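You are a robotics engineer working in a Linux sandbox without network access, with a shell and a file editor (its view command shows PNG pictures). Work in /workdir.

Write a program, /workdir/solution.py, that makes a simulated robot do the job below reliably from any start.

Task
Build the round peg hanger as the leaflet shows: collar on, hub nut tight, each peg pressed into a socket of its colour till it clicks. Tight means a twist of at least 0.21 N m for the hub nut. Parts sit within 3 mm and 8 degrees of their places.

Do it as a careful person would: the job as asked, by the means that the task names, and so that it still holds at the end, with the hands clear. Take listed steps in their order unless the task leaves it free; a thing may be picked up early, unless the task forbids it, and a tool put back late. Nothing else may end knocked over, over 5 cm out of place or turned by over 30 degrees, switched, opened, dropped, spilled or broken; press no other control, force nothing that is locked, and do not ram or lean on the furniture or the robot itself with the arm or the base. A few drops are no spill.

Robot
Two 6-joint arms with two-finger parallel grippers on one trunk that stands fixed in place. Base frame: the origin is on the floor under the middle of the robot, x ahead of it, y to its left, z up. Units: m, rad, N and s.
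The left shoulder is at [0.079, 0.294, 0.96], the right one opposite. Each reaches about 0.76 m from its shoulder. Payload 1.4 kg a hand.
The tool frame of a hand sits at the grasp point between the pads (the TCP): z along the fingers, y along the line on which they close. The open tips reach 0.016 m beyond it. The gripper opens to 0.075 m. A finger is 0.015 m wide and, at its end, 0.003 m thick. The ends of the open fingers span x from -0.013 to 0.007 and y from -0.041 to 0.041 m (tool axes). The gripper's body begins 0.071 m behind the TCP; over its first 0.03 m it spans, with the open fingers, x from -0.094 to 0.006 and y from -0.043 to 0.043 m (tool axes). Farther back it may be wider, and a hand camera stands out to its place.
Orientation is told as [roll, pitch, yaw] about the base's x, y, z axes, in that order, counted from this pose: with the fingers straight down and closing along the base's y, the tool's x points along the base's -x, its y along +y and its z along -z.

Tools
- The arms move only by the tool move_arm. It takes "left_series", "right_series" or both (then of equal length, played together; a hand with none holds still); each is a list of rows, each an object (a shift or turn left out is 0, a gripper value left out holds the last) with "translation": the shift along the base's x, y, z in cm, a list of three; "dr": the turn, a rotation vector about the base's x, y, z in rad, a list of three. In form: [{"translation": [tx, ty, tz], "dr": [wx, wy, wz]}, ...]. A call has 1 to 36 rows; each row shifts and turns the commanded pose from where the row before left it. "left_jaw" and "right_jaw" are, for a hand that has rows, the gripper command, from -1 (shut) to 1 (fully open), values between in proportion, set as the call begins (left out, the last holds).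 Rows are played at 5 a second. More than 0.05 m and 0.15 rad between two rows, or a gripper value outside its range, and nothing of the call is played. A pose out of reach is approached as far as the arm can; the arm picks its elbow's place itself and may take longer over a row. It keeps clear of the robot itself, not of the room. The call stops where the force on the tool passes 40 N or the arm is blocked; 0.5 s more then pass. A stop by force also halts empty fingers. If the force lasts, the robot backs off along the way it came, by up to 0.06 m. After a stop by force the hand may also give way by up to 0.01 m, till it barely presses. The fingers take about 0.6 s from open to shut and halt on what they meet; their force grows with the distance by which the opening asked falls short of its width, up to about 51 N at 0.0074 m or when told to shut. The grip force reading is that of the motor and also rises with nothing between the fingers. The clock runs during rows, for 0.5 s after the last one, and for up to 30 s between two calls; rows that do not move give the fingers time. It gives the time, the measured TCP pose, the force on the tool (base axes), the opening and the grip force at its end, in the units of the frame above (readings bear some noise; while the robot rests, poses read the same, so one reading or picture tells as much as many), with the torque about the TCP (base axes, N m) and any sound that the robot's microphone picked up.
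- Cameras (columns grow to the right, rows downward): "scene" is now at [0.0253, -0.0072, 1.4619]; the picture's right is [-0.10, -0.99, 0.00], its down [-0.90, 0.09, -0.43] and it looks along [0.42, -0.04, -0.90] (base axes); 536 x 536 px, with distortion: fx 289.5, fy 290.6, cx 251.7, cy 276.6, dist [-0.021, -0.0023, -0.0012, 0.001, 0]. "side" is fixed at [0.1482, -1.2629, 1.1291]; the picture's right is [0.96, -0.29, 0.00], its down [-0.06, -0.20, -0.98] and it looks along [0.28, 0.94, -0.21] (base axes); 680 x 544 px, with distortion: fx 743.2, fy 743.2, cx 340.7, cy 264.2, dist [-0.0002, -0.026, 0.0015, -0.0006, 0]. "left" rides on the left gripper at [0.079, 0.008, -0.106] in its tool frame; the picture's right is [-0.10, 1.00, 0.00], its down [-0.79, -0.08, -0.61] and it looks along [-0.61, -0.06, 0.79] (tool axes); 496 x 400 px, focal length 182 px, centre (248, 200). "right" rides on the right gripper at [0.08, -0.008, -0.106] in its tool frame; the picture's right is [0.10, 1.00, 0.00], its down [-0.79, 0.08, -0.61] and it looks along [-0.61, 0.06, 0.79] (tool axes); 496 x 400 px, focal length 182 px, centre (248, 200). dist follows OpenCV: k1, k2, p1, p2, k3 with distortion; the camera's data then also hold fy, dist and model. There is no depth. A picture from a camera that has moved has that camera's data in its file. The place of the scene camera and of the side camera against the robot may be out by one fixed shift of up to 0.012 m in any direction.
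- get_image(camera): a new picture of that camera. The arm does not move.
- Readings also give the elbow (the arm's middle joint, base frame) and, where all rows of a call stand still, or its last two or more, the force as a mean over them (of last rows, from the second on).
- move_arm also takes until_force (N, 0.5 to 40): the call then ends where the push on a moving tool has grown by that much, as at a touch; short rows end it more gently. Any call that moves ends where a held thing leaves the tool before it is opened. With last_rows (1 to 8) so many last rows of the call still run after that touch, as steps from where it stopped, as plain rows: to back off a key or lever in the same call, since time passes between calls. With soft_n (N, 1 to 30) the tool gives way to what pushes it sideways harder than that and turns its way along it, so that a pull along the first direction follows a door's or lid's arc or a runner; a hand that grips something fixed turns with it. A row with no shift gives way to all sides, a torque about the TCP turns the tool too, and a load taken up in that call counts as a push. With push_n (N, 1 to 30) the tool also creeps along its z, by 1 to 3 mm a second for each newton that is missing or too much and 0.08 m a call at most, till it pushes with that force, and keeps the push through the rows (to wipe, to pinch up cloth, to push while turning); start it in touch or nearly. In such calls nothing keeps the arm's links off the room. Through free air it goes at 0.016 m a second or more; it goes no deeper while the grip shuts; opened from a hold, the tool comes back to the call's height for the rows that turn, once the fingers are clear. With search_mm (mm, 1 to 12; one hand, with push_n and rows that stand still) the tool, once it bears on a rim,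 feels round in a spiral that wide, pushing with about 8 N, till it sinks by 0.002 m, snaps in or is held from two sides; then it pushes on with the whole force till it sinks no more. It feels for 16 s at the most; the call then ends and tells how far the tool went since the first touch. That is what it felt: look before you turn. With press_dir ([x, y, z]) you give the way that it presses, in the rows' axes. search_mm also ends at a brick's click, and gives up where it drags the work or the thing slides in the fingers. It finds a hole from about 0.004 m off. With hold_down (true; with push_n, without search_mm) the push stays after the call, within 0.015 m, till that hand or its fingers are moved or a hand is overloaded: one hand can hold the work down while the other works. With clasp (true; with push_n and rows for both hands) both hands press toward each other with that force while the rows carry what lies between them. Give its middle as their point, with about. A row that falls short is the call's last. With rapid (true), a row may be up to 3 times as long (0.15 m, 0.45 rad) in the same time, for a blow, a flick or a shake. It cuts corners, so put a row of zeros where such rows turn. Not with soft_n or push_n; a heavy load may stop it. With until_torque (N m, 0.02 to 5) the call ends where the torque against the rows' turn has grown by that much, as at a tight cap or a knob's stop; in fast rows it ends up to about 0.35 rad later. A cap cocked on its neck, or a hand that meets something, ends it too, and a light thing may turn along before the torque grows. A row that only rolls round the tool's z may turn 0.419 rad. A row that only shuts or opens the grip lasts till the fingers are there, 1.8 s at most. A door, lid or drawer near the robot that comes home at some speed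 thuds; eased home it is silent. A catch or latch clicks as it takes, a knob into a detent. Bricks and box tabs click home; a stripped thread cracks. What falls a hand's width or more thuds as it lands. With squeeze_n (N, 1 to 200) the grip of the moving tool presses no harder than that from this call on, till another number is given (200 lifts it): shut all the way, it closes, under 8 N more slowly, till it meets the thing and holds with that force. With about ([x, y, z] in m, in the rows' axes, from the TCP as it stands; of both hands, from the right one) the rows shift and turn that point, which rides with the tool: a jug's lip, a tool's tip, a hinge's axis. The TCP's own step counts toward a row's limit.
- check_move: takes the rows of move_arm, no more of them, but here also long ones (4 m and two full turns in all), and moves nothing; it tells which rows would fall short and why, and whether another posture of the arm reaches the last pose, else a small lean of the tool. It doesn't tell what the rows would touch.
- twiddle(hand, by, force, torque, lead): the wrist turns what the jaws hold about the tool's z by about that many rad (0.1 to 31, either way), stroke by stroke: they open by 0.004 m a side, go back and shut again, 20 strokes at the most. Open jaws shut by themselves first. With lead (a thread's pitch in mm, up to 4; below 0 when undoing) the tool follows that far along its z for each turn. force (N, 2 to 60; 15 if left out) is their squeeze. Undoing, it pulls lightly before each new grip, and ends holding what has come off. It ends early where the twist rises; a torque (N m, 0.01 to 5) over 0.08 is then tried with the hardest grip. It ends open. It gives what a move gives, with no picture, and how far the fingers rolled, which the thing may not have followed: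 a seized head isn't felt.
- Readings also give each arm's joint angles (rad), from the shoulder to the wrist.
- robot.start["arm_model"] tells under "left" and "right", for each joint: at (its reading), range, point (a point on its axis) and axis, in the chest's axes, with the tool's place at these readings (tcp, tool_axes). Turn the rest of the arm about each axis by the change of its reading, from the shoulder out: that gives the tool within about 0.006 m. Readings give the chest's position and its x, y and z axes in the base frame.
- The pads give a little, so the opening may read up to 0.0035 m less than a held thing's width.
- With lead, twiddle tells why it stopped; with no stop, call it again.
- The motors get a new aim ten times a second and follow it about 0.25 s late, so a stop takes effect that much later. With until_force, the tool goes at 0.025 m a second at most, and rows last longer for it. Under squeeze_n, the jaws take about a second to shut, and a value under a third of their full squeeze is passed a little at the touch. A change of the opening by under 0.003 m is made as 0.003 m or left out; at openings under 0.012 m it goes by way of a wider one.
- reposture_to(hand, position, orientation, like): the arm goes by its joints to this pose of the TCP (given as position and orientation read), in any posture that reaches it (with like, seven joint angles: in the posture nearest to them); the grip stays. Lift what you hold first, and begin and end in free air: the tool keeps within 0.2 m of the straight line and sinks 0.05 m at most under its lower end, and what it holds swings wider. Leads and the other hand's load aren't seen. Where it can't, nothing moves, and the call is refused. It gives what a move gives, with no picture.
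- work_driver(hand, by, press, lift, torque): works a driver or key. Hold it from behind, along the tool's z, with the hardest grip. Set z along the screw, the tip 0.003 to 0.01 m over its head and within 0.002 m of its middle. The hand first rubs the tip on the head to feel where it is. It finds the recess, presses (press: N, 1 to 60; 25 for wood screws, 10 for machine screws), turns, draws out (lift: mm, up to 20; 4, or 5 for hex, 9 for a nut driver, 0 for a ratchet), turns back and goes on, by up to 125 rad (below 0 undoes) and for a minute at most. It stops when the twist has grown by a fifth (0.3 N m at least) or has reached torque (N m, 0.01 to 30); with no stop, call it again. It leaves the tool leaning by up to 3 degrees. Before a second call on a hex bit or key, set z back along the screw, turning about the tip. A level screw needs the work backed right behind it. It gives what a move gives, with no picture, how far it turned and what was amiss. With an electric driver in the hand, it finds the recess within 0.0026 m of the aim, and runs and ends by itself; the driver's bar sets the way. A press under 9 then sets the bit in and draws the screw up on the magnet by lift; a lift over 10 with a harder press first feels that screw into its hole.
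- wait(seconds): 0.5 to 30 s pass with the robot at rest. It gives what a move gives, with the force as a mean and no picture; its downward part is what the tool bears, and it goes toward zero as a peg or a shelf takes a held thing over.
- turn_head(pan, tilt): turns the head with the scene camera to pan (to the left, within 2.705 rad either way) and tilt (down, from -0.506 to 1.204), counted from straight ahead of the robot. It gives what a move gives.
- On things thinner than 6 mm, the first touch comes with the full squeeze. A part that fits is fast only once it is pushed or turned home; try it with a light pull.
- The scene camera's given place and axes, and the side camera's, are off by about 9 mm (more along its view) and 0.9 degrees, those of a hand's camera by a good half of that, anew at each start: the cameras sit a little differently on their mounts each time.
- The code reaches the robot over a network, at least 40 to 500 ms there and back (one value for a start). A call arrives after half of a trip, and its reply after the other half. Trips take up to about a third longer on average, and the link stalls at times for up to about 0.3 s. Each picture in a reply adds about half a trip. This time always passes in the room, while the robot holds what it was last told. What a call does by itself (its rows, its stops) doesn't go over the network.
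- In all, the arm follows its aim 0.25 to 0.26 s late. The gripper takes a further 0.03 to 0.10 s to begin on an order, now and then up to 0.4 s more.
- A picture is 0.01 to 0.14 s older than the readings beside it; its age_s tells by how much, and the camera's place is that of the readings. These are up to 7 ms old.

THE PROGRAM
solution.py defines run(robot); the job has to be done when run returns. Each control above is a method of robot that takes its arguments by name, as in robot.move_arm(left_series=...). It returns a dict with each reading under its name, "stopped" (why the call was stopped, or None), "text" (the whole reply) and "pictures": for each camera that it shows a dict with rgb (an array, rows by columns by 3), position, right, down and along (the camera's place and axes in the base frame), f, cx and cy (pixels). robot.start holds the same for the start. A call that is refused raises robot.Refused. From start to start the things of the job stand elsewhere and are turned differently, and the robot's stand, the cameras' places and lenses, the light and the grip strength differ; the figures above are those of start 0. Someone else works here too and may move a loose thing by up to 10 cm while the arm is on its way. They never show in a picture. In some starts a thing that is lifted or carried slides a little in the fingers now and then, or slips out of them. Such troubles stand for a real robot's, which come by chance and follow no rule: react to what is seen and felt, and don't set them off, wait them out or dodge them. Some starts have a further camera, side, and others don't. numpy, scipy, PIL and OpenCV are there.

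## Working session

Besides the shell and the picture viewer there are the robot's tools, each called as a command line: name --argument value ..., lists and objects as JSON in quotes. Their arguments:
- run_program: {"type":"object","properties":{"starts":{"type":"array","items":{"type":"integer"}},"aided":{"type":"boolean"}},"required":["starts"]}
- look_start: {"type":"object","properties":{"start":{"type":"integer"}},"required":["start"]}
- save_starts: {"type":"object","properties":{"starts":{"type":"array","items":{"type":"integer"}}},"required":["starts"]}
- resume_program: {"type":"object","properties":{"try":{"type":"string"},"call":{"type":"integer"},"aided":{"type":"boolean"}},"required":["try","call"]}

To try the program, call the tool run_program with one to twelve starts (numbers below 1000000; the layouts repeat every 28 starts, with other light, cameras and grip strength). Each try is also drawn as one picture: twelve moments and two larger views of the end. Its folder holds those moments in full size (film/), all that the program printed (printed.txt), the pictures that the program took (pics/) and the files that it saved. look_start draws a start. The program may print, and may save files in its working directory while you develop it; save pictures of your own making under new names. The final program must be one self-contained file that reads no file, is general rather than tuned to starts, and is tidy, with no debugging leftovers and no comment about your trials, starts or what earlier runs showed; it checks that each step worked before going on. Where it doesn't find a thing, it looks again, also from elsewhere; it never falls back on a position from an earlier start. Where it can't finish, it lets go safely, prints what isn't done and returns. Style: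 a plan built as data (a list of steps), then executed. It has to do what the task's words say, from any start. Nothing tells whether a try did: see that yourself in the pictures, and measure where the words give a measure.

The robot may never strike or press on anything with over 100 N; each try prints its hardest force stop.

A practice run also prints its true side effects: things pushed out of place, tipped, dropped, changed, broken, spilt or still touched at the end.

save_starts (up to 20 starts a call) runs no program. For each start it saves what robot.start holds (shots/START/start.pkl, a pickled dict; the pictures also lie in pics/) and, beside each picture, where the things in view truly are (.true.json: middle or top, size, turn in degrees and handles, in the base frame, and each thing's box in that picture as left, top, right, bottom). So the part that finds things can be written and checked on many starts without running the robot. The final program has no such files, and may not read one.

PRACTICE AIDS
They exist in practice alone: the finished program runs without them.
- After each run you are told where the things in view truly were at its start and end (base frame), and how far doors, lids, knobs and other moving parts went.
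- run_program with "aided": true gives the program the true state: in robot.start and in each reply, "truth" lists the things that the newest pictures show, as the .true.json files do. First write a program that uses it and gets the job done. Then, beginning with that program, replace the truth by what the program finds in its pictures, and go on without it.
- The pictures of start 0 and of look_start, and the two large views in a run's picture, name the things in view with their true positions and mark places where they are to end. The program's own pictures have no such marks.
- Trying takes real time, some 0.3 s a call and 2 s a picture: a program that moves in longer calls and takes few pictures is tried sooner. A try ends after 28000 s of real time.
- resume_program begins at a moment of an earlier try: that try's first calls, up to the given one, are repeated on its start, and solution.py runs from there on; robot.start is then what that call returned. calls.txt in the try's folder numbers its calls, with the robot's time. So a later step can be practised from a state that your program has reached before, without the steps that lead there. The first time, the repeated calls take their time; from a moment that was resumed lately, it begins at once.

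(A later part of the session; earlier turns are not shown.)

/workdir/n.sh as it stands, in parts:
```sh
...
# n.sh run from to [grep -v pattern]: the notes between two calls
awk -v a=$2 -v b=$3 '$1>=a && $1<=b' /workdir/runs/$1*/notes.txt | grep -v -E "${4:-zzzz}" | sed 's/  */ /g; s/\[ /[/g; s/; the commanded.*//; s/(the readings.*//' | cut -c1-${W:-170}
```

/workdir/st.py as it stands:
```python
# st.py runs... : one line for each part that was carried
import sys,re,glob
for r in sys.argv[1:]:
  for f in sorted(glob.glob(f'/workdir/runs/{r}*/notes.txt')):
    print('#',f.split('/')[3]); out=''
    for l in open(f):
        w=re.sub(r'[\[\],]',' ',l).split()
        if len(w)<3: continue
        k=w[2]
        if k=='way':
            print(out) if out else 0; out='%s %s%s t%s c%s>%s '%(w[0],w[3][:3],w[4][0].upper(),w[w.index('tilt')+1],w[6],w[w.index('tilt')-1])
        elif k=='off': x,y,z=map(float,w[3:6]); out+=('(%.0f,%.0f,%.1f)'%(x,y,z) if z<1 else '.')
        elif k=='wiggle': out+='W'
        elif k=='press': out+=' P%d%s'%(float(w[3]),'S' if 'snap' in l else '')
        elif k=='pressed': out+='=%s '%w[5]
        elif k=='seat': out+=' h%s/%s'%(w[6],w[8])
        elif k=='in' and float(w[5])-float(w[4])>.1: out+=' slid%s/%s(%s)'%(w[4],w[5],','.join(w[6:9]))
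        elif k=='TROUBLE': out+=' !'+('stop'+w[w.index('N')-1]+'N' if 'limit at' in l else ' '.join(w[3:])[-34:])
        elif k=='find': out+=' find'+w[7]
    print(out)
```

run_program --starts '[648,729,734,736,738,739,740,744,746,747,750,755]' --aided true

```text
start 648: the program ran to its end; ended at 1243 s after 783 calls; force stops 1, the hardest at 40 N; side effects: none; picture: runs/030_start648/film.png
truly, at the start (base frame, m): hub collar middle [0.428, 0.168, 0.756], turned -90.0 degrees; hub nut middle [0.42, -0.286, 0.756], turned -115.0 degrees; hanger peg middle [0.465, 0.222, 0.785], turned -90.0 degrees; hanger peg middle [0.465, -0.277, 0.785], turned -90.0 degrees; hanger peg middle [0.545, 0.332, 0.785], turned -90.0 degrees; hanger peg middle [0.465, 0.277, 0.785], turned -90.0 degrees; hanger peg middle [0.465, -0.332, 0.785], turned -90.0 degrees; hanger peg middle [0.545, 0.222, 0.785], turned -90.0 degrees; hanger peg middle [0.465, 0.332, 0.785], turned -90.0 degrees; hanger peg middle [0.465, -0.222, 0.785], turned -90.0 degrees; hanger peg middle [0.545, -0.277, 0.785], turned -90.0 degrees; hanger peg middle [0.545, 0.277, 0.785], turned -90.0 degrees; hanger peg middle [0.545, -0.332, 0.785], turned -90.0 degrees; hanger peg middle [0.545, -0.222, 0.785], turned -90.0 degrees; large hanger peg middle [0.625, 0.222, 0.792], turned -90.0 degrees; large hanger peg middle [0.625, 0.277, 0.792], turned -90.0 degrees
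truly, at the end (base frame, m): hub collar middle [0.526, 0.004, 0.768], turned -135.0 degrees; hub nut middle [0.526, 0.004, 0.784], turned -113.0 degrees; hanger peg middle [0.52, 0.132, 0.789], turned -87.0 degrees; hanger peg middle [0.634, 0.074, 0.789], turned -86.0 degrees; hanger peg middle [0.584, 0.118, 0.789], turned -87.0 degrees; hanger peg middle [0.398, -0.003, 0.789], turned -87.0 degrees; hanger peg middle [0.419, -0.066, 0.789], turned -86.0 degrees; hanger peg middle [0.412, 0.062, 0.789], turned -86.0 degrees; hanger peg middle [0.533, -0.124, 0.789], turned -88.0 degrees; hanger peg middle [0.596, -0.103, 0.789], turned -85.0 degrees; hanger peg middle [0.641, -0.055, 0.789], turned -87.0 degrees; hanger peg middle [0.654, 0.011, 0.789], turned -87.0 degrees; hanger peg middle [0.457, 0.111, 0.789], turned -87.0 degrees; hanger peg middle [0.468, -0.11, 0.789], turned -87.0 degrees; large hanger peg middle [0.583, 0.041, 0.797], turned -87.0 degrees; large hanger peg middle [0.523, 0.072, 0.797], turned -87.0 degrees
The hanger is built.
calls 783 sim s 1242.6 real s 2481

start 729: the program ran to its end; ended at 933 s after 641 calls; force stops 0; side effects: none; picture: runs/030_start729/film.png
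truly, at the start (base frame, m): hub collar middle [0.313, 0.073, 0.756], turned 147.0 degrees; hub nut middle [0.483, -0.267, 0.756], turned -72.0 degrees; hanger peg middle [0.315, 0.122, 0.785], turned -90.0 degrees; hanger peg middle [0.315, -0.377, 0.785], turned -90.0 degrees; hanger peg middle [0.395, 0.232, 0.785], turned -90.0 degrees; hanger peg middle [0.315, 0.177, 0.785], turned -90.0 degrees; hanger peg middle [0.315, -0.432, 0.785], turned -90.0 degrees; hanger peg middle [0.395, 0.122, 0.785], turned -90.0 degrees; hanger peg middle [0.315, 0.232, 0.785], turned -90.0 degrees; hanger peg middle [0.315, -0.322, 0.785], turned -90.0 degrees; hanger peg middle [0.395, -0.377, 0.785], turned -90.0 degrees; hanger peg middle [0.395, 0.177, 0.785], turned -90.0 degrees; hanger peg middle [0.395, -0.432, 0.785], turned -90.0 degrees; hanger peg middle [0.395, -0.322, 0.785], turned -90.0 degrees; large hanger peg middle [0.475, 0.122, 0.792], turned -90.0 degrees; large hanger peg middle [0.475, 0.177, 0.792], turned -90.0 degrees
truly, at the end (base frame, m): hub collar middle [0.398, -0.099, 0.768], turned 178.0 degrees; hub nut middle [0.398, -0.099, 0.784], turned -180.0 degrees; hanger peg middle [0.398, -0.227, 0.789], turned -90.0 degrees; hanger peg middle [0.334, 0.012, 0.789], turned -90.0 degrees; hanger peg middle [0.287, -0.035, 0.789], turned -89.0 degrees; hanger peg middle [0.27, -0.099, 0.789], turned -90.0 degrees; hanger peg middle [0.462, -0.21, 0.789], turned -90.0 degrees; hanger peg middle [0.462, 0.012, 0.789], turned -90.0 degrees; hanger peg middle [0.398, 0.029, 0.789], turned -90.0 degrees; hanger peg middle [0.287, -0.163, 0.789], turned 90.0 degrees; hanger peg middle [0.509, -0.163, 0.789], turned -90.0 degrees; hanger peg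 middle [0.526, -0.099, 0.789], turned -90.0 degrees; hanger peg middle [0.509, -0.035, 0.789], turned -90.0 degrees; hanger peg middle [0.334, -0.21, 0.789], turned -90.0 degrees; large hanger peg middle [0.398, -0.031, 0.797], turned -90.0 degrees; large hanger peg middle [0.339, -0.065, 0.797], turned -89.0 degrees
The hanger is built.
calls 641 sim s 933.0 real s 1923

start 734: the program ran to its end; ended at 1059 s after 726 calls; force stops 0; side effects: none; picture: runs/030_start734/film.png
truly, at the start (base frame, m): hub collar middle [0.378, 0.168, 0.756], turned -90.0 degrees; hub nut middle [0.365, -0.213, 0.756], turned 150.0 degrees; hanger peg middle [0.415, 0.222, 0.785], turned -90.0 degrees; hanger peg middle [0.415, -0.277, 0.785], turned -90.0 degrees; hanger peg middle [0.495, 0.332, 0.785], turned -90.0 degrees; hanger peg middle [0.415, 0.277, 0.785], turned -90.0 degrees; hanger peg middle [0.415, -0.332, 0.785], turned -90.0 degrees; hanger peg middle [0.495, 0.222, 0.785], turned -90.0 degrees; hanger peg middle [0.415, 0.332, 0.785], turned -90.0 degrees; hanger peg middle [0.415, -0.222, 0.785], turned -90.0 degrees; hanger peg middle [0.495, -0.277, 0.785], turned -90.0 degrees; hanger peg middle [0.495, 0.277, 0.785], turned -90.0 degrees; hanger peg middle [0.495, -0.332, 0.785], turned -90.0 degrees; hanger peg middle [0.495, -0.222, 0.785], turned -90.0 degrees; large hanger peg middle [0.575, 0.222, 0.792], turned -90.0 degrees; large hanger peg middle [0.575, 0.277, 0.792], turned -90.0 degrees
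truly, at the end (base frame, m): hub collar middle [0.476, -0.004, 0.768], turned -114.0 degrees; hub nut middle [0.477, -0.004, 0.784], turned -167.0 degrees; hanger peg middle [0.482, 0.124, 0.789], turned -92.0 degrees; hanger peg middle [0.363, -0.063, 0.789], turned -93.0 degrees; hanger peg middle [0.546, 0.104, 0.789], turned -92.0 degrees; hanger peg middle [0.349, 0.002, 0.789], turned -93.0 degrees; hanger peg middle [0.536, -0.117, 0.789], turned -92.0 degrees; hanger peg middle [0.369, 0.065, 0.789], turned -92.0 degrees; hanger peg middle [0.471, -0.132, 0.789], turned -93.0 degrees; hanger peg middle [0.418, 0.11, 0.789], turned -93.0 degrees; hanger peg middle [0.585, -0.072, 0.789], turned -92.0 degrees; hanger peg middle [0.604, -0.01, 0.789], turned -91.0 degrees; hanger peg middle [0.59, 0.055, 0.789], turned -93.0 degrees; hanger peg middle [0.408, -0.112, 0.789], turned -92.0 degrees; large hanger peg middle [0.537, 0.028, 0.797], turned -92.0 degrees; large hanger peg middle [0.48, 0.064, 0.797], turned -92.0 degrees
The hanger is built.
calls 726 sim s 1059.2 real s 2209

start 736: the program ran to its end; ended at 1151 s after 667 calls; force stops 0; side effects: none; picture: runs/030_start736/film.png
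truly, at the start (base frame, m): hub collar middle [0.278, 0.118, 0.756], turned -90.0 degrees; hub nut middle [0.252, -0.416, 0.756], turned -40.0 degrees; hanger peg middle [0.315, 0.172, 0.785], turned -90.0 degrees; hanger peg middle [0.315, -0.327, 0.785], turned -90.0 degrees; hanger peg middle [0.395, 0.282, 0.785], turned -90.0 degrees; hanger peg middle [0.315, 0.227, 0.785], turned -90.0 degrees; hanger peg middle [0.315, -0.382, 0.785], turned -90.0 degrees; hanger peg middle [0.395, 0.172, 0.785], turned -90.0 degrees; hanger peg middle [0.315, 0.282, 0.785], turned -90.0 degrees; hanger peg middle [0.315, -0.272, 0.785], turned -90.0 degrees; hanger peg middle [0.395, -0.327, 0.785], turned -90.0 degrees; hanger peg middle [0.395, 0.227, 0.785], turned -90.0 degrees; hanger peg middle [0.395, -0.382, 0.785], turned -90.0 degrees; hanger peg middle [0.395, -0.272, 0.785], turned -90.0 degrees; large hanger peg middle [0.475, 0.172, 0.792], turned -90.0 degrees; large hanger peg middle [0.475, 0.227, 0.792], turned -90.0 degrees
truly, at the end (base frame, m): hub collar middle [0.393, -0.049, 0.768], turned 90.0 degrees; hub nut middle [0.393, -0.049, 0.784], turned -16.0 degrees; hanger peg middle [0.395, -0.177, 0.789], turned -89.0 degrees; hanger peg middle [0.328, 0.061, 0.789], turned -89.0 degrees; hanger peg middle [0.281, 0.014, 0.789], turned 90.0 degrees; hanger peg middle [0.391, 0.079, 0.789], turned -90.0 degrees; hanger peg middle [0.458, -0.159, 0.789], turned -88.0 degrees; hanger peg middle [0.455, 0.063, 0.789], turned -90.0 degrees; hanger peg middle [0.265, -0.05, 0.789], turned 91.0 degrees; hanger peg middle [0.283, -0.114, 0.789], turned -89.0 degrees; hanger peg middle [0.505, -0.111, 0.789], turned -89.0 degrees; hanger peg middle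 [0.521, -0.047, 0.789], turned -87.0 degrees; hanger peg middle [0.503, 0.017, 0.789], turned -89.0 degrees; hanger peg middle [0.33, -0.161, 0.789], turned -89.0 degrees; large hanger peg middle [0.334, -0.016, 0.797], turned -89.0 degrees; large hanger peg middle [0.335, -0.084, 0.797], turned -90.0 degrees
The hanger is built.
calls 667 sim s 1150.6 real s 2265

start 738: the program ran to its end; ended at 1185 s after 676 calls; force stops 1, the hardest at 40 N; side effects: none; picture: runs/030_start738/film.png
truly, at the start (base frame, m): hub collar middle [0.272, 0.216, 0.756], turned 140.0 degrees; hub nut middle [0.253, -0.367, 0.756], turned 52.0 degrees; hanger peg middle [0.315, 0.222, 0.785], turned -90.0 degrees; hanger peg middle [0.315, -0.277, 0.785], turned -90.0 degrees; hanger peg middle [0.395, 0.332, 0.785], turned -90.0 degrees; hanger peg middle [0.315, 0.277, 0.785], turned -90.0 degrees; hanger peg middle [0.315, -0.332, 0.785], turned -90.0 degrees; hanger peg middle [0.395, 0.222, 0.785], turned -90.0 degrees; hanger peg middle [0.315, 0.332, 0.785], turned -90.0 degrees; hanger peg middle [0.315, -0.222, 0.785], turned -90.0 degrees; hanger peg middle [0.395, -0.277, 0.785], turned -90.0 degrees; hanger peg middle [0.395, 0.277, 0.785], turned -90.0 degrees; hanger peg middle [0.395, -0.332, 0.785], turned -90.0 degrees; hanger peg middle [0.395, -0.222, 0.785], turned -90.0 degrees; large hanger peg middle [0.475, 0.222, 0.792], turned -90.0 degrees; large hanger peg middle [0.475, 0.277, 0.792], turned -90.0 degrees
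truly, at the end (base frame, m): hub collar middle [0.395, -0.002, 0.768], turned 78.0 degrees; hub nut middle [0.395, -0.001, 0.784], turned -152.0 degrees; hanger peg middle [0.267, 0.001, 0.789], turned -91.0 degrees; hanger peg middle [0.283, -0.064, 0.789], turned -92.0 degrees; hanger peg middle [0.285, 0.064, 0.789], turned 89.0 degrees; hanger peg middle [0.397, 0.127, 0.789], turned -91.0 degrees; hanger peg middle [0.333, 0.111, 0.789], turned -91.0 degrees; hanger peg middle [0.461, 0.108, 0.789], turned -91.0 degrees; hanger peg middle [0.523, -0.004, 0.789], turned -91.0 degrees; hanger peg middle [0.507, 0.061, 0.789], turned -91.0 degrees; hanger peg middle [0.505, -0.067, 0.789], turned -91.0 degrees; hanger peg middle [0.393, -0.129, 0.789], turned -91.0 degrees; hanger peg middle [0.457, -0.113, 0.789], turned -90.0 degrees; hanger peg middle [0.329, -0.111, 0.789], turned -91.0 degrees; large hanger peg middle [0.394, -0.069, 0.797], turned -91.0 degrees; large hanger peg middle [0.455, 0.032, 0.797], turned -91.0 degrees
The hanger is built.
calls 676 sim s 1185.2 real s 2267

start 739: the program ran to its end; ended at 1007 s after 722 calls; force stops 0; side effects: none; picture: runs/030_start739/film.png
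truly, at the start (base frame, m): hub collar middle [0.503, 0.168, 0.756], turned -167.0 degrees; hub nut middle [0.361, -0.205, 0.756], turned -36.0 degrees; hanger peg middle [0.415, 0.222, 0.785], turned -90.0 degrees; hanger peg middle [0.415, -0.277, 0.785], turned -90.0 degrees; hanger peg middle [0.495, 0.332, 0.785], turned -90.0 degrees; hanger peg middle [0.415, 0.277, 0.785], turned -90.0 degrees; hanger peg middle [0.415, -0.332, 0.785], turned -90.0 degrees; hanger peg middle [0.495, 0.222, 0.785], turned -90.0 degrees; hanger peg middle [0.415, 0.332, 0.785], turned -90.0 degrees; hanger peg middle [0.415, -0.222, 0.785], turned -90.0 degrees; hanger peg middle [0.495, -0.277, 0.785], turned -90.0 degrees; hanger peg middle [0.495, 0.277, 0.785], turned -90.0 degrees; hanger peg middle [0.495, -0.332, 0.785], turned -90.0 degrees; hanger peg middle [0.495, -0.222, 0.785], turned -90.0 degrees; large hanger peg middle [0.575, 0.222, 0.792], turned -90.0 degrees; large hanger peg middle [0.575, 0.277, 0.792], turned -90.0 degrees
truly, at the end (base frame, m): hub collar middle [0.478, -0.002, 0.768], turned 93.0 degrees; hub nut middle [0.478, -0.002, 0.784], turned -6.0 degrees; hanger peg middle [0.476, -0.13, 0.789], turned -91.0 degrees; hanger peg middle [0.415, 0.11, 0.789], turned -90.0 degrees; hanger peg middle [0.368, 0.064, 0.789], turned -90.0 degrees; hanger peg middle [0.35, 0.0, 0.789], turned -91.0 degrees; hanger peg middle [0.366, -0.065, 0.789], turned -90.0 degrees; hanger peg middle [0.543, 0.108, 0.789], turned -90.0 degrees; hanger peg middle [0.479, 0.126, 0.789], turned -91.0 degrees; hanger peg middle [0.59, 0.061, 0.789], turned -91.0 degrees; hanger peg middle [0.413, -0.112, 0.789], turned -90.0 degrees; hanger peg middle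 [0.606, -0.004, 0.789], turned -90.0 degrees; hanger peg middle [0.541, -0.114, 0.789], turned -90.0 degrees; hanger peg middle [0.588, -0.067, 0.789], turned -90.0 degrees; large hanger peg middle [0.479, 0.066, 0.797], turned -90.0 degrees; large hanger peg middle [0.537, 0.031, 0.797], turned -90.0 degrees
The hanger is built.
calls 722 sim s 1007.0 real s 2086

start 740: the program ran to its end; ended at 934 s after 656 calls; force stops 0; side effects: none; picture: runs/030_start740/film.png
truly, at the start (base frame, m): hub collar middle [0.317, 0.098, 0.756], turned -144.0 degrees; hub nut middle [0.372, -0.279, 0.756], turned 45.0 degrees; hanger peg middle [0.365, 0.122, 0.785], turned -90.0 degrees; hanger peg middle [0.365, -0.377, 0.785], turned -90.0 degrees; hanger peg middle [0.445, 0.232, 0.785], turned -90.0 degrees; hanger peg middle [0.365, 0.177, 0.785], turned -90.0 degrees; hanger peg middle [0.365, -0.432, 0.785], turned -90.0 degrees; hanger peg middle [0.445, 0.122, 0.785], turned -90.0 degrees; hanger peg middle [0.365, 0.232, 0.785], turned -90.0 degrees; hanger peg middle [0.365, -0.322, 0.785], turned -90.0 degrees; hanger peg middle [0.445, -0.377, 0.785], turned -90.0 degrees; hanger peg middle [0.445, 0.177, 0.785], turned -90.0 degrees; hanger peg middle [0.445, -0.432, 0.785], turned -90.0 degrees; hanger peg middle [0.445, -0.322, 0.785], turned -90.0 degrees; large hanger peg middle [0.525, 0.122, 0.792], turned -90.0 degrees; large hanger peg middle [0.525, 0.177, 0.792], turned -90.0 degrees
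truly, at the end (base frame, m): hub collar middle [0.437, -0.104, 0.768], turned 156.0 degrees; hub nut middle [0.437, -0.104, 0.784], turned -61.0 degrees; hanger peg middle [0.438, -0.232, 0.789], turned -89.0 degrees; hanger peg middle [0.502, -0.214, 0.789], turned -90.0 degrees; hanger peg middle [0.326, -0.041, 0.789], turned -88.0 degrees; hanger peg middle [0.565, -0.103, 0.789], turned -89.0 degrees; hanger peg middle [0.372, 0.007, 0.789], turned -90.0 degrees; hanger peg middle [0.5, 0.008, 0.789], turned -89.0 degrees; hanger peg middle [0.309, -0.104, 0.789], turned -89.0 degrees; hanger peg middle [0.547, -0.039, 0.789], turned -90.0 degrees; hanger peg middle [0.548, -0.167, 0.789], turned -89.0 degrees; hanger peg middle [0.436, 0.024, 0.789], turned -90.0 degrees; hanger peg middle [0.327, -0.168, 0.789], turned -89.0 degrees; hanger peg middle [0.374, -0.215, 0.789], turned -90.0 degrees; large hanger peg middle [0.378, -0.07, 0.797], turned -90.0 degrees; large hanger peg middle [0.496, -0.069, 0.797], turned -90.0 degrees
The hanger is built.
calls 656 sim s 933.7 real s 1952

start 744: the program ran to its end; ended at 933 s after 653 calls; force stops 1, the hardest at 40 N; side effects: none; picture: runs/030_start744/film.png
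truly, at the start (base frame, m): hub collar middle [0.353, 0.082, 0.756], turned 2.0 degrees; hub nut middle [0.321, -0.27, 0.756], turned 99.0 degrees; hanger peg middle [0.315, 0.122, 0.785], turned -90.0 degrees; hanger peg middle [0.315, -0.377, 0.785], turned -90.0 degrees; hanger peg middle [0.395, 0.232, 0.785], turned -90.0 degrees; hanger peg middle [0.315, 0.177, 0.785], turned -90.0 degrees; hanger peg middle [0.315, -0.432, 0.785], turned -90.0 degrees; hanger peg middle [0.395, 0.122, 0.785], turned -90.0 degrees; hanger peg middle [0.315, 0.232, 0.785], turned -90.0 degrees; hanger peg middle [0.315, -0.322, 0.785], turned -90.0 degrees; hanger peg middle [0.395, -0.377, 0.785], turned -90.0 degrees; hanger peg middle [0.395, 0.177, 0.785], turned -90.0 degrees; hanger peg middle [0.395, -0.432, 0.785], turned -90.0 degrees; hanger peg middle [0.395, -0.322, 0.785], turned -90.0 degrees; large hanger peg middle [0.475, 0.122, 0.792], turned -90.0 degrees; large hanger peg middle [0.475, 0.177, 0.792], turned -90.0 degrees
truly, at the end (base frame, m): hub collar middle [0.392, -0.099, 0.768], turned 142.0 degrees; hub nut middle [0.392, -0.1, 0.784], turned 88.0 degrees; hanger peg middle [0.392, -0.228, 0.789], turned -90.0 degrees; hanger peg middle [0.327, 0.011, 0.789], turned -90.0 degrees; hanger peg middle [0.28, -0.036, 0.789], turned -90.0 degrees; hanger peg middle [0.391, 0.028, 0.789], turned -90.0 degrees; hanger peg middle [0.456, -0.21, 0.789], turned -90.0 degrees; hanger peg middle [0.455, 0.012, 0.789], turned -90.0 degrees; hanger peg middle [0.264, -0.1, 0.789], turned -90.0 degrees; hanger peg middle [0.281, -0.164, 0.789], turned 90.0 degrees; hanger peg middle [0.328, -0.211, 0.789], turned -90.0 degrees; hanger peg middle [0.52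, -0.099, 0.789], turned -89.0 degrees; hanger peg middle [0.502, -0.035, 0.789], turned -90.0 degrees; hanger peg middle [0.503, -0.163, 0.789], turned -90.0 degrees; large hanger peg middle [0.333, -0.066, 0.797], turned -90.0 degrees; large hanger peg middle [0.45, -0.065, 0.797], turned -90.0 degrees
The hanger is built.
calls 653 sim s 933.2 real s 1873

start 746: the program ran to its end; ended at 1014 s after 639 calls; force stops 0; side effects: none; picture: runs/030_start746/film.png
truly, at the start (base frame, m): hub collar middle [0.402, 0.071, 0.756], turned 124.0 degrees; hub nut middle [0.346, -0.278, 0.756], turned 25.0 degrees; hanger peg middle [0.315, 0.122, 0.785], turned -90.0 degrees; hanger peg middle [0.315, -0.377, 0.785], turned -90.0 degrees; hanger peg middle [0.395, 0.232, 0.785], turned -90.0 degrees; hanger peg middle [0.315, 0.177, 0.785], turned -90.0 degrees; hanger peg middle [0.315, -0.432, 0.785], turned -90.0 degrees; hanger peg middle [0.395, 0.122, 0.785], turned -90.0 degrees; hanger peg middle [0.315, 0.232, 0.785], turned -90.0 degrees; hanger peg middle [0.315, -0.322, 0.785], turned -90.0 degrees; hanger peg middle [0.395, -0.377, 0.785], turned -90.0 degrees; hanger peg middle [0.395, 0.177, 0.785], turned -90.0 degrees; hanger peg middle [0.395, -0.432, 0.785], turned -90.0 degrees; hanger peg middle [0.395, -0.322, 0.785], turned -90.0 degrees; large hanger peg middle [0.475, 0.122, 0.792], turned -90.0 degrees; large hanger peg middle [0.475, 0.177, 0.792], turned -90.0 degrees
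truly, at the end (base frame, m): hub collar middle [0.396, -0.099, 0.768], turned 74.0 degrees; hub nut middle [0.396, -0.1, 0.784], turned -131.0 degrees; hanger peg middle [0.396, -0.228, 0.789], turned -90.0 degrees; hanger peg middle [0.331, 0.011, 0.789], turned -90.0 degrees; hanger peg middle [0.285, -0.036, 0.789], turned -90.0 degrees; hanger peg middle [0.395, 0.028, 0.789], turned -90.0 degrees; hanger peg middle [0.46, -0.21, 0.789], turned -90.0 degrees; hanger peg middle [0.459, 0.012, 0.789], turned -90.0 degrees; hanger peg middle [0.268, -0.1, 0.789], turned -90.0 degrees; hanger peg middle [0.285, -0.164, 0.789], turned 89.0 degrees; hanger peg middle [0.331, -0.211, 0.79], turned -90.0 degrees; hanger peg middle [0.524, -0.099, 0.789], turned -89.0 degrees; hanger peg middle [0.506, -0.035, 0.789], turned -90.0 degrees; hanger peg middle [0.507, -0.163, 0.789], turned -90.0 degrees; large hanger peg middle [0.337, -0.066, 0.797], turned -90.0 degrees; large hanger peg middle [0.395, -0.032, 0.797], turned -90.0 degrees
The hanger is built.
calls 639 sim s 1014.2 real s 1988

start 747: the program ran to its end; ended at 994 s after 632 calls; force stops 0; side effects: none; picture: runs/030_start747/film.png
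truly, at the start (base frame, m): hub collar middle [0.386, 0.177, 0.756], turned 13.0 degrees; hub nut middle [0.377, -0.172, 0.756], turned 151.0 degrees; hanger peg middle [0.365, 0.222, 0.785], turned -90.0 degrees; hanger peg middle [0.365, -0.277, 0.785], turned -90.0 degrees; hanger peg middle [0.445, 0.332, 0.785], turned -90.0 degrees; hanger peg middle [0.365, 0.277, 0.785], turned -90.0 degrees; hanger peg middle [0.365, -0.332, 0.785], turned -90.0 degrees; hanger peg middle [0.445, 0.222, 0.785], turned -90.0 degrees; hanger peg middle [0.365, 0.332, 0.785], turned -90.0 degrees; hanger peg middle [0.365, -0.222, 0.785], turned -90.0 degrees; hanger peg middle [0.445, -0.277, 0.785], turned -90.0 degrees; hanger peg middle [0.445, 0.277, 0.785], turned -90.0 degrees; hanger peg middle [0.445, -0.332, 0.785], turned -90.0 degrees; hanger peg middle [0.445, -0.222, 0.785], turned -90.0 degrees; large hanger peg middle [0.525, 0.222, 0.792], turned -90.0 degrees; large hanger peg middle [0.525, 0.277, 0.792], turned -90.0 degrees
truly, at the end (base frame, m): hub collar middle [0.438, -0.003, 0.768], turned -56.0 degrees; hub nut middle [0.438, -0.003, 0.784], turned 12.0 degrees; hanger peg middle [0.438, 0.125, 0.789], turned -90.0 degrees; hanger peg middle [0.503, -0.114, 0.789], turned -90.0 degrees; hanger peg middle [0.327, 0.06, 0.789], turned -90.0 degrees; hanger peg middle [0.566, -0.002, 0.789], turned -89.0 degrees; hanger peg middle [0.374, 0.107, 0.789], turned -90.0 degrees; hanger peg middle [0.502, 0.108, 0.789], turned -90.0 degrees; hanger peg middle [0.31, -0.004, 0.789], turned -91.0 degrees; hanger peg middle [0.549, 0.062, 0.789], turned -89.0 degrees; hanger peg middle [0.375, -0.114, 0.789], turned -90.0 degrees; hanger peg middle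 [0.439, -0.131, 0.789], turned -90.0 degrees; hanger peg middle [0.328, -0.068, 0.789], turned -90.0 degrees; hanger peg middle [0.549, -0.067, 0.789], turned -90.0 degrees; large hanger peg middle [0.438, 0.065, 0.797], turned -90.0 degrees; large hanger peg middle [0.38, -0.037, 0.797], turned -91.0 degrees
The hanger is built.
calls 632 sim s 993.5 real s 2010

start 750: the program ran to its end; ended at 965 s after 651 calls; force stops 0; side effects: none; picture: runs/030_start750/film.png
truly, at the start (base frame, m): hub collar middle [0.278, 0.118, 0.756], turned -90.0 degrees; hub nut middle [0.256, -0.278, 0.756], turned 106.0 degrees; hanger peg middle [0.315, 0.172, 0.785], turned -90.0 degrees; hanger peg middle [0.315, -0.327, 0.785], turned -90.0 degrees; hanger peg middle [0.395, 0.282, 0.785], turned -90.0 degrees; hanger peg middle [0.315, 0.227, 0.785], turned -90.0 degrees; hanger peg middle [0.315, -0.382, 0.785], turned -90.0 degrees; hanger peg middle [0.395, 0.172, 0.785], turned -90.0 degrees; hanger peg middle [0.315, 0.282, 0.785], turned -90.0 degrees; hanger peg middle [0.315, -0.272, 0.785], turned -90.0 degrees; hanger peg middle [0.395, -0.327, 0.785], turned -90.0 degrees; hanger peg middle [0.395, 0.227, 0.785], turned -90.0 degrees; hanger peg middle [0.395, -0.382, 0.785], turned -90.0 degrees; hanger peg middle [0.395, -0.272, 0.785], turned -90.0 degrees; large hanger peg middle [0.475, 0.172, 0.792], turned -90.0 degrees; large hanger peg middle [0.475, 0.227, 0.792], turned -90.0 degrees
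truly, at the end (base frame, m): hub collar middle [0.394, -0.052, 0.768], turned -70.0 degrees; hub nut middle [0.395, -0.052, 0.784], turned -162.0 degrees; hanger peg middle [0.396, -0.18, 0.789], turned -90.0 degrees; hanger peg middle [0.329, 0.058, 0.789], turned -89.0 degrees; hanger peg middle [0.283, 0.011, 0.789], turned 91.0 degrees; hanger peg middle [0.267, -0.053, 0.789], turned -89.0 degrees; hanger peg middle [0.46, -0.162, 0.789], turned -89.0 degrees; hanger peg middle [0.457, 0.06, 0.789], turned -89.0 degrees; hanger peg middle [0.393, 0.076, 0.789], turned -90.0 degrees; hanger peg middle [0.285, -0.117, 0.789], turned -89.0 degrees; hanger peg middle [0.332, -0.163, 0.789], turned -89.0 degrees; hanger peg middle [0.523, -0.05, 0.789], turned -90.0 degrees; hanger peg middle [0.505, 0.014, 0.789], turned -89.0 degrees; hanger peg middle [0.506, -0.114, 0.789], turned -89.0 degrees; large hanger peg middle [0.335, -0.019, 0.797], turned -89.0 degrees; large hanger peg middle [0.394, 0.016, 0.797], turned -89.0 degrees
The hanger is built.
calls 651 sim s 964.7 real s 1943

start 755: the program ran to its end; ended at 1073 s after 650 calls; force stops 1, the hardest at 40 N; side effects: none; picture: runs/030_start755/film.png
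truly, at the start (base frame, m): hub collar middle [0.278, 0.068, 0.756], turned -90.0 degrees; hub nut middle [0.265, -0.417, 0.756], turned -116.0 degrees; hanger peg middle [0.315, 0.122, 0.785], turned -90.0 degrees; hanger peg middle [0.315, -0.377, 0.785], turned -90.0 degrees; hanger peg middle [0.395, 0.232, 0.785], turned -90.0 degrees; hanger peg middle [0.315, 0.177, 0.785], turned -90.0 degrees; hanger peg middle [0.315, -0.432, 0.785], turned -90.0 degrees; hanger peg middle [0.395, 0.122, 0.785], turned -90.0 degrees; hanger peg middle [0.315, 0.232, 0.785], turned -90.0 degrees; hanger peg middle [0.315, -0.322, 0.785], turned -90.0 degrees; hanger peg middle [0.395, -0.377, 0.785], turned -90.0 degrees; hanger peg middle [0.395, 0.177, 0.785], turned -90.0 degrees; hanger peg middle [0.395, -0.432, 0.785], turned -90.0 degrees; hanger peg middle [0.395, -0.322, 0.785], turned -90.0 degrees; large hanger peg middle [0.475, 0.122, 0.792], turned -90.0 degrees; large hanger peg middle [0.475, 0.177, 0.792], turned -90.0 degrees
truly, at the end (base frame, m): hub collar middle [0.391, -0.1, 0.768], turned 50.0 degrees; hub nut middle [0.391, -0.1, 0.784], turned 94.0 degrees; hanger peg middle [0.393, -0.228, 0.789], turned -89.0 degrees; hanger peg middle [0.325, 0.01, 0.789], turned -90.0 degrees; hanger peg middle [0.279, -0.037, 0.789], turned -88.0 degrees; hanger peg middle [0.389, 0.028, 0.789], turned -89.0 degrees; hanger peg middle [0.456, -0.21, 0.789], turned -89.0 degrees; hanger peg middle [0.453, 0.012, 0.789], turned -89.0 degrees; hanger peg middle [0.263, -0.102, 0.789], turned -89.0 degrees; hanger peg middle [0.281, -0.166, 0.789], turned 90.0 degrees; hanger peg middle [0.328, -0.211, 0.789], turned -90.0 degrees; hanger peg middle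 [0.519, -0.098, 0.789], turned -88.0 degrees; hanger peg middle [0.501, -0.034, 0.789], turned -90.0 degrees; hanger peg middle [0.502, -0.163, 0.789], turned -89.0 degrees; large hanger peg middle [0.39, -0.032, 0.797], turned -89.0 degrees; large hanger peg middle [0.331, -0.067, 0.797], turned -90.0 degrees
The hanger is built.
calls 650 sim s 1072.7 real s 2092
```

```bash
cd /workdir && grep -H -E 'limit at|TROUBLE|lifted|thud' runs/030*/notes.txt | sed 's/runs.030_//; s/.notes.txt//; s/(the readings.*//' | cut -c1-190
```

```text
start648:547   877 reply move_arm {'heard': 'snap', 'stopped in row 8 (left hand)': 'the force on the tool passed its limit at 40 N 
start738:614  1080 reply move_arm {'heard': 'snap', 'stopped in row 8 (left hand)': 'the force on the tool passed its limit at 40 N 
start739:484   697 lifted 1.08
start744:487   727 reply move_arm {'heard': 'snap', 'stopped in row 8 (right hand)': 'the force on the tool passed its limit at 40 N 
start755:644  1060 reply move_arm {'heard': 'snap', 'stopped in row 10 (left hand)': 'the force on the tool passed its limit at 40 N 
```

```bash
cd /workdir && python3 st.py 030 | grep -E '#|!|None|P31|P26|W.*W|\).*\).*\).*\).*\)' | cut -c1-190; grep -h -B3 -A0 'slide' runs/030*/notes.txt | grep turn | tail -24 | cut -c1-60 | paste - - - -
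```

```text
# 030_start648
48 nutR t30 c1.0>1 (-2,0,-0.3)(1,0,0.4)(1,0,0.3)(1,-0,-1.3)W(-0,0,-8.3) P3(-0,0,-8.3)=0.2  h-0.2/0.62
550 yelR t70 c9.7>None ..(-1,-0,-10.2) P3(-0,1,-7.1)=2.9 
675 bluR t45 c7.6>13 (-0,-2,-1.4)(-1,-1,-0.6)(-1,-1,-0.4).(2,1,0.1).(-1,-0,-0.4) P14S h1.6/0.63
# 030_start729
# 030_start734
492 yelR t65 c9.0>None .(-0,-1,-1.5)W(-1,-1,-1.2)W(-2,-1,-9.9) P3(-1,-1,-10.1)=-0.1 
646 bluL t25 c0.3>4 ..(-1,-0,-2.1) P14(-0,-1,-2.9)=7.1  P20(-0,-0,-3.0)=7.  P26S h1.2/0.75
# 030_start736
# 030_start738
49 nutR t0 c0.3>1 .(1,1,0.1)(-0,2,0.6)(0,1,0.8)(0,-0,-6.8) P3(0,0,-8.6)=-0.1  h-0.2/0.68
# 030_start739
# 030_start740
# 030_start744
# 030_start746
# 030_start747
# 030_start750
48 nutR t5 c0.6>1 .(1,1,0.5)(1,1,0.5)(0,0,-1.8)W(-0,0,-8.1) P3(-0,0,-7.9)=0.6  h-0.2/0.66
# 030_start755
```

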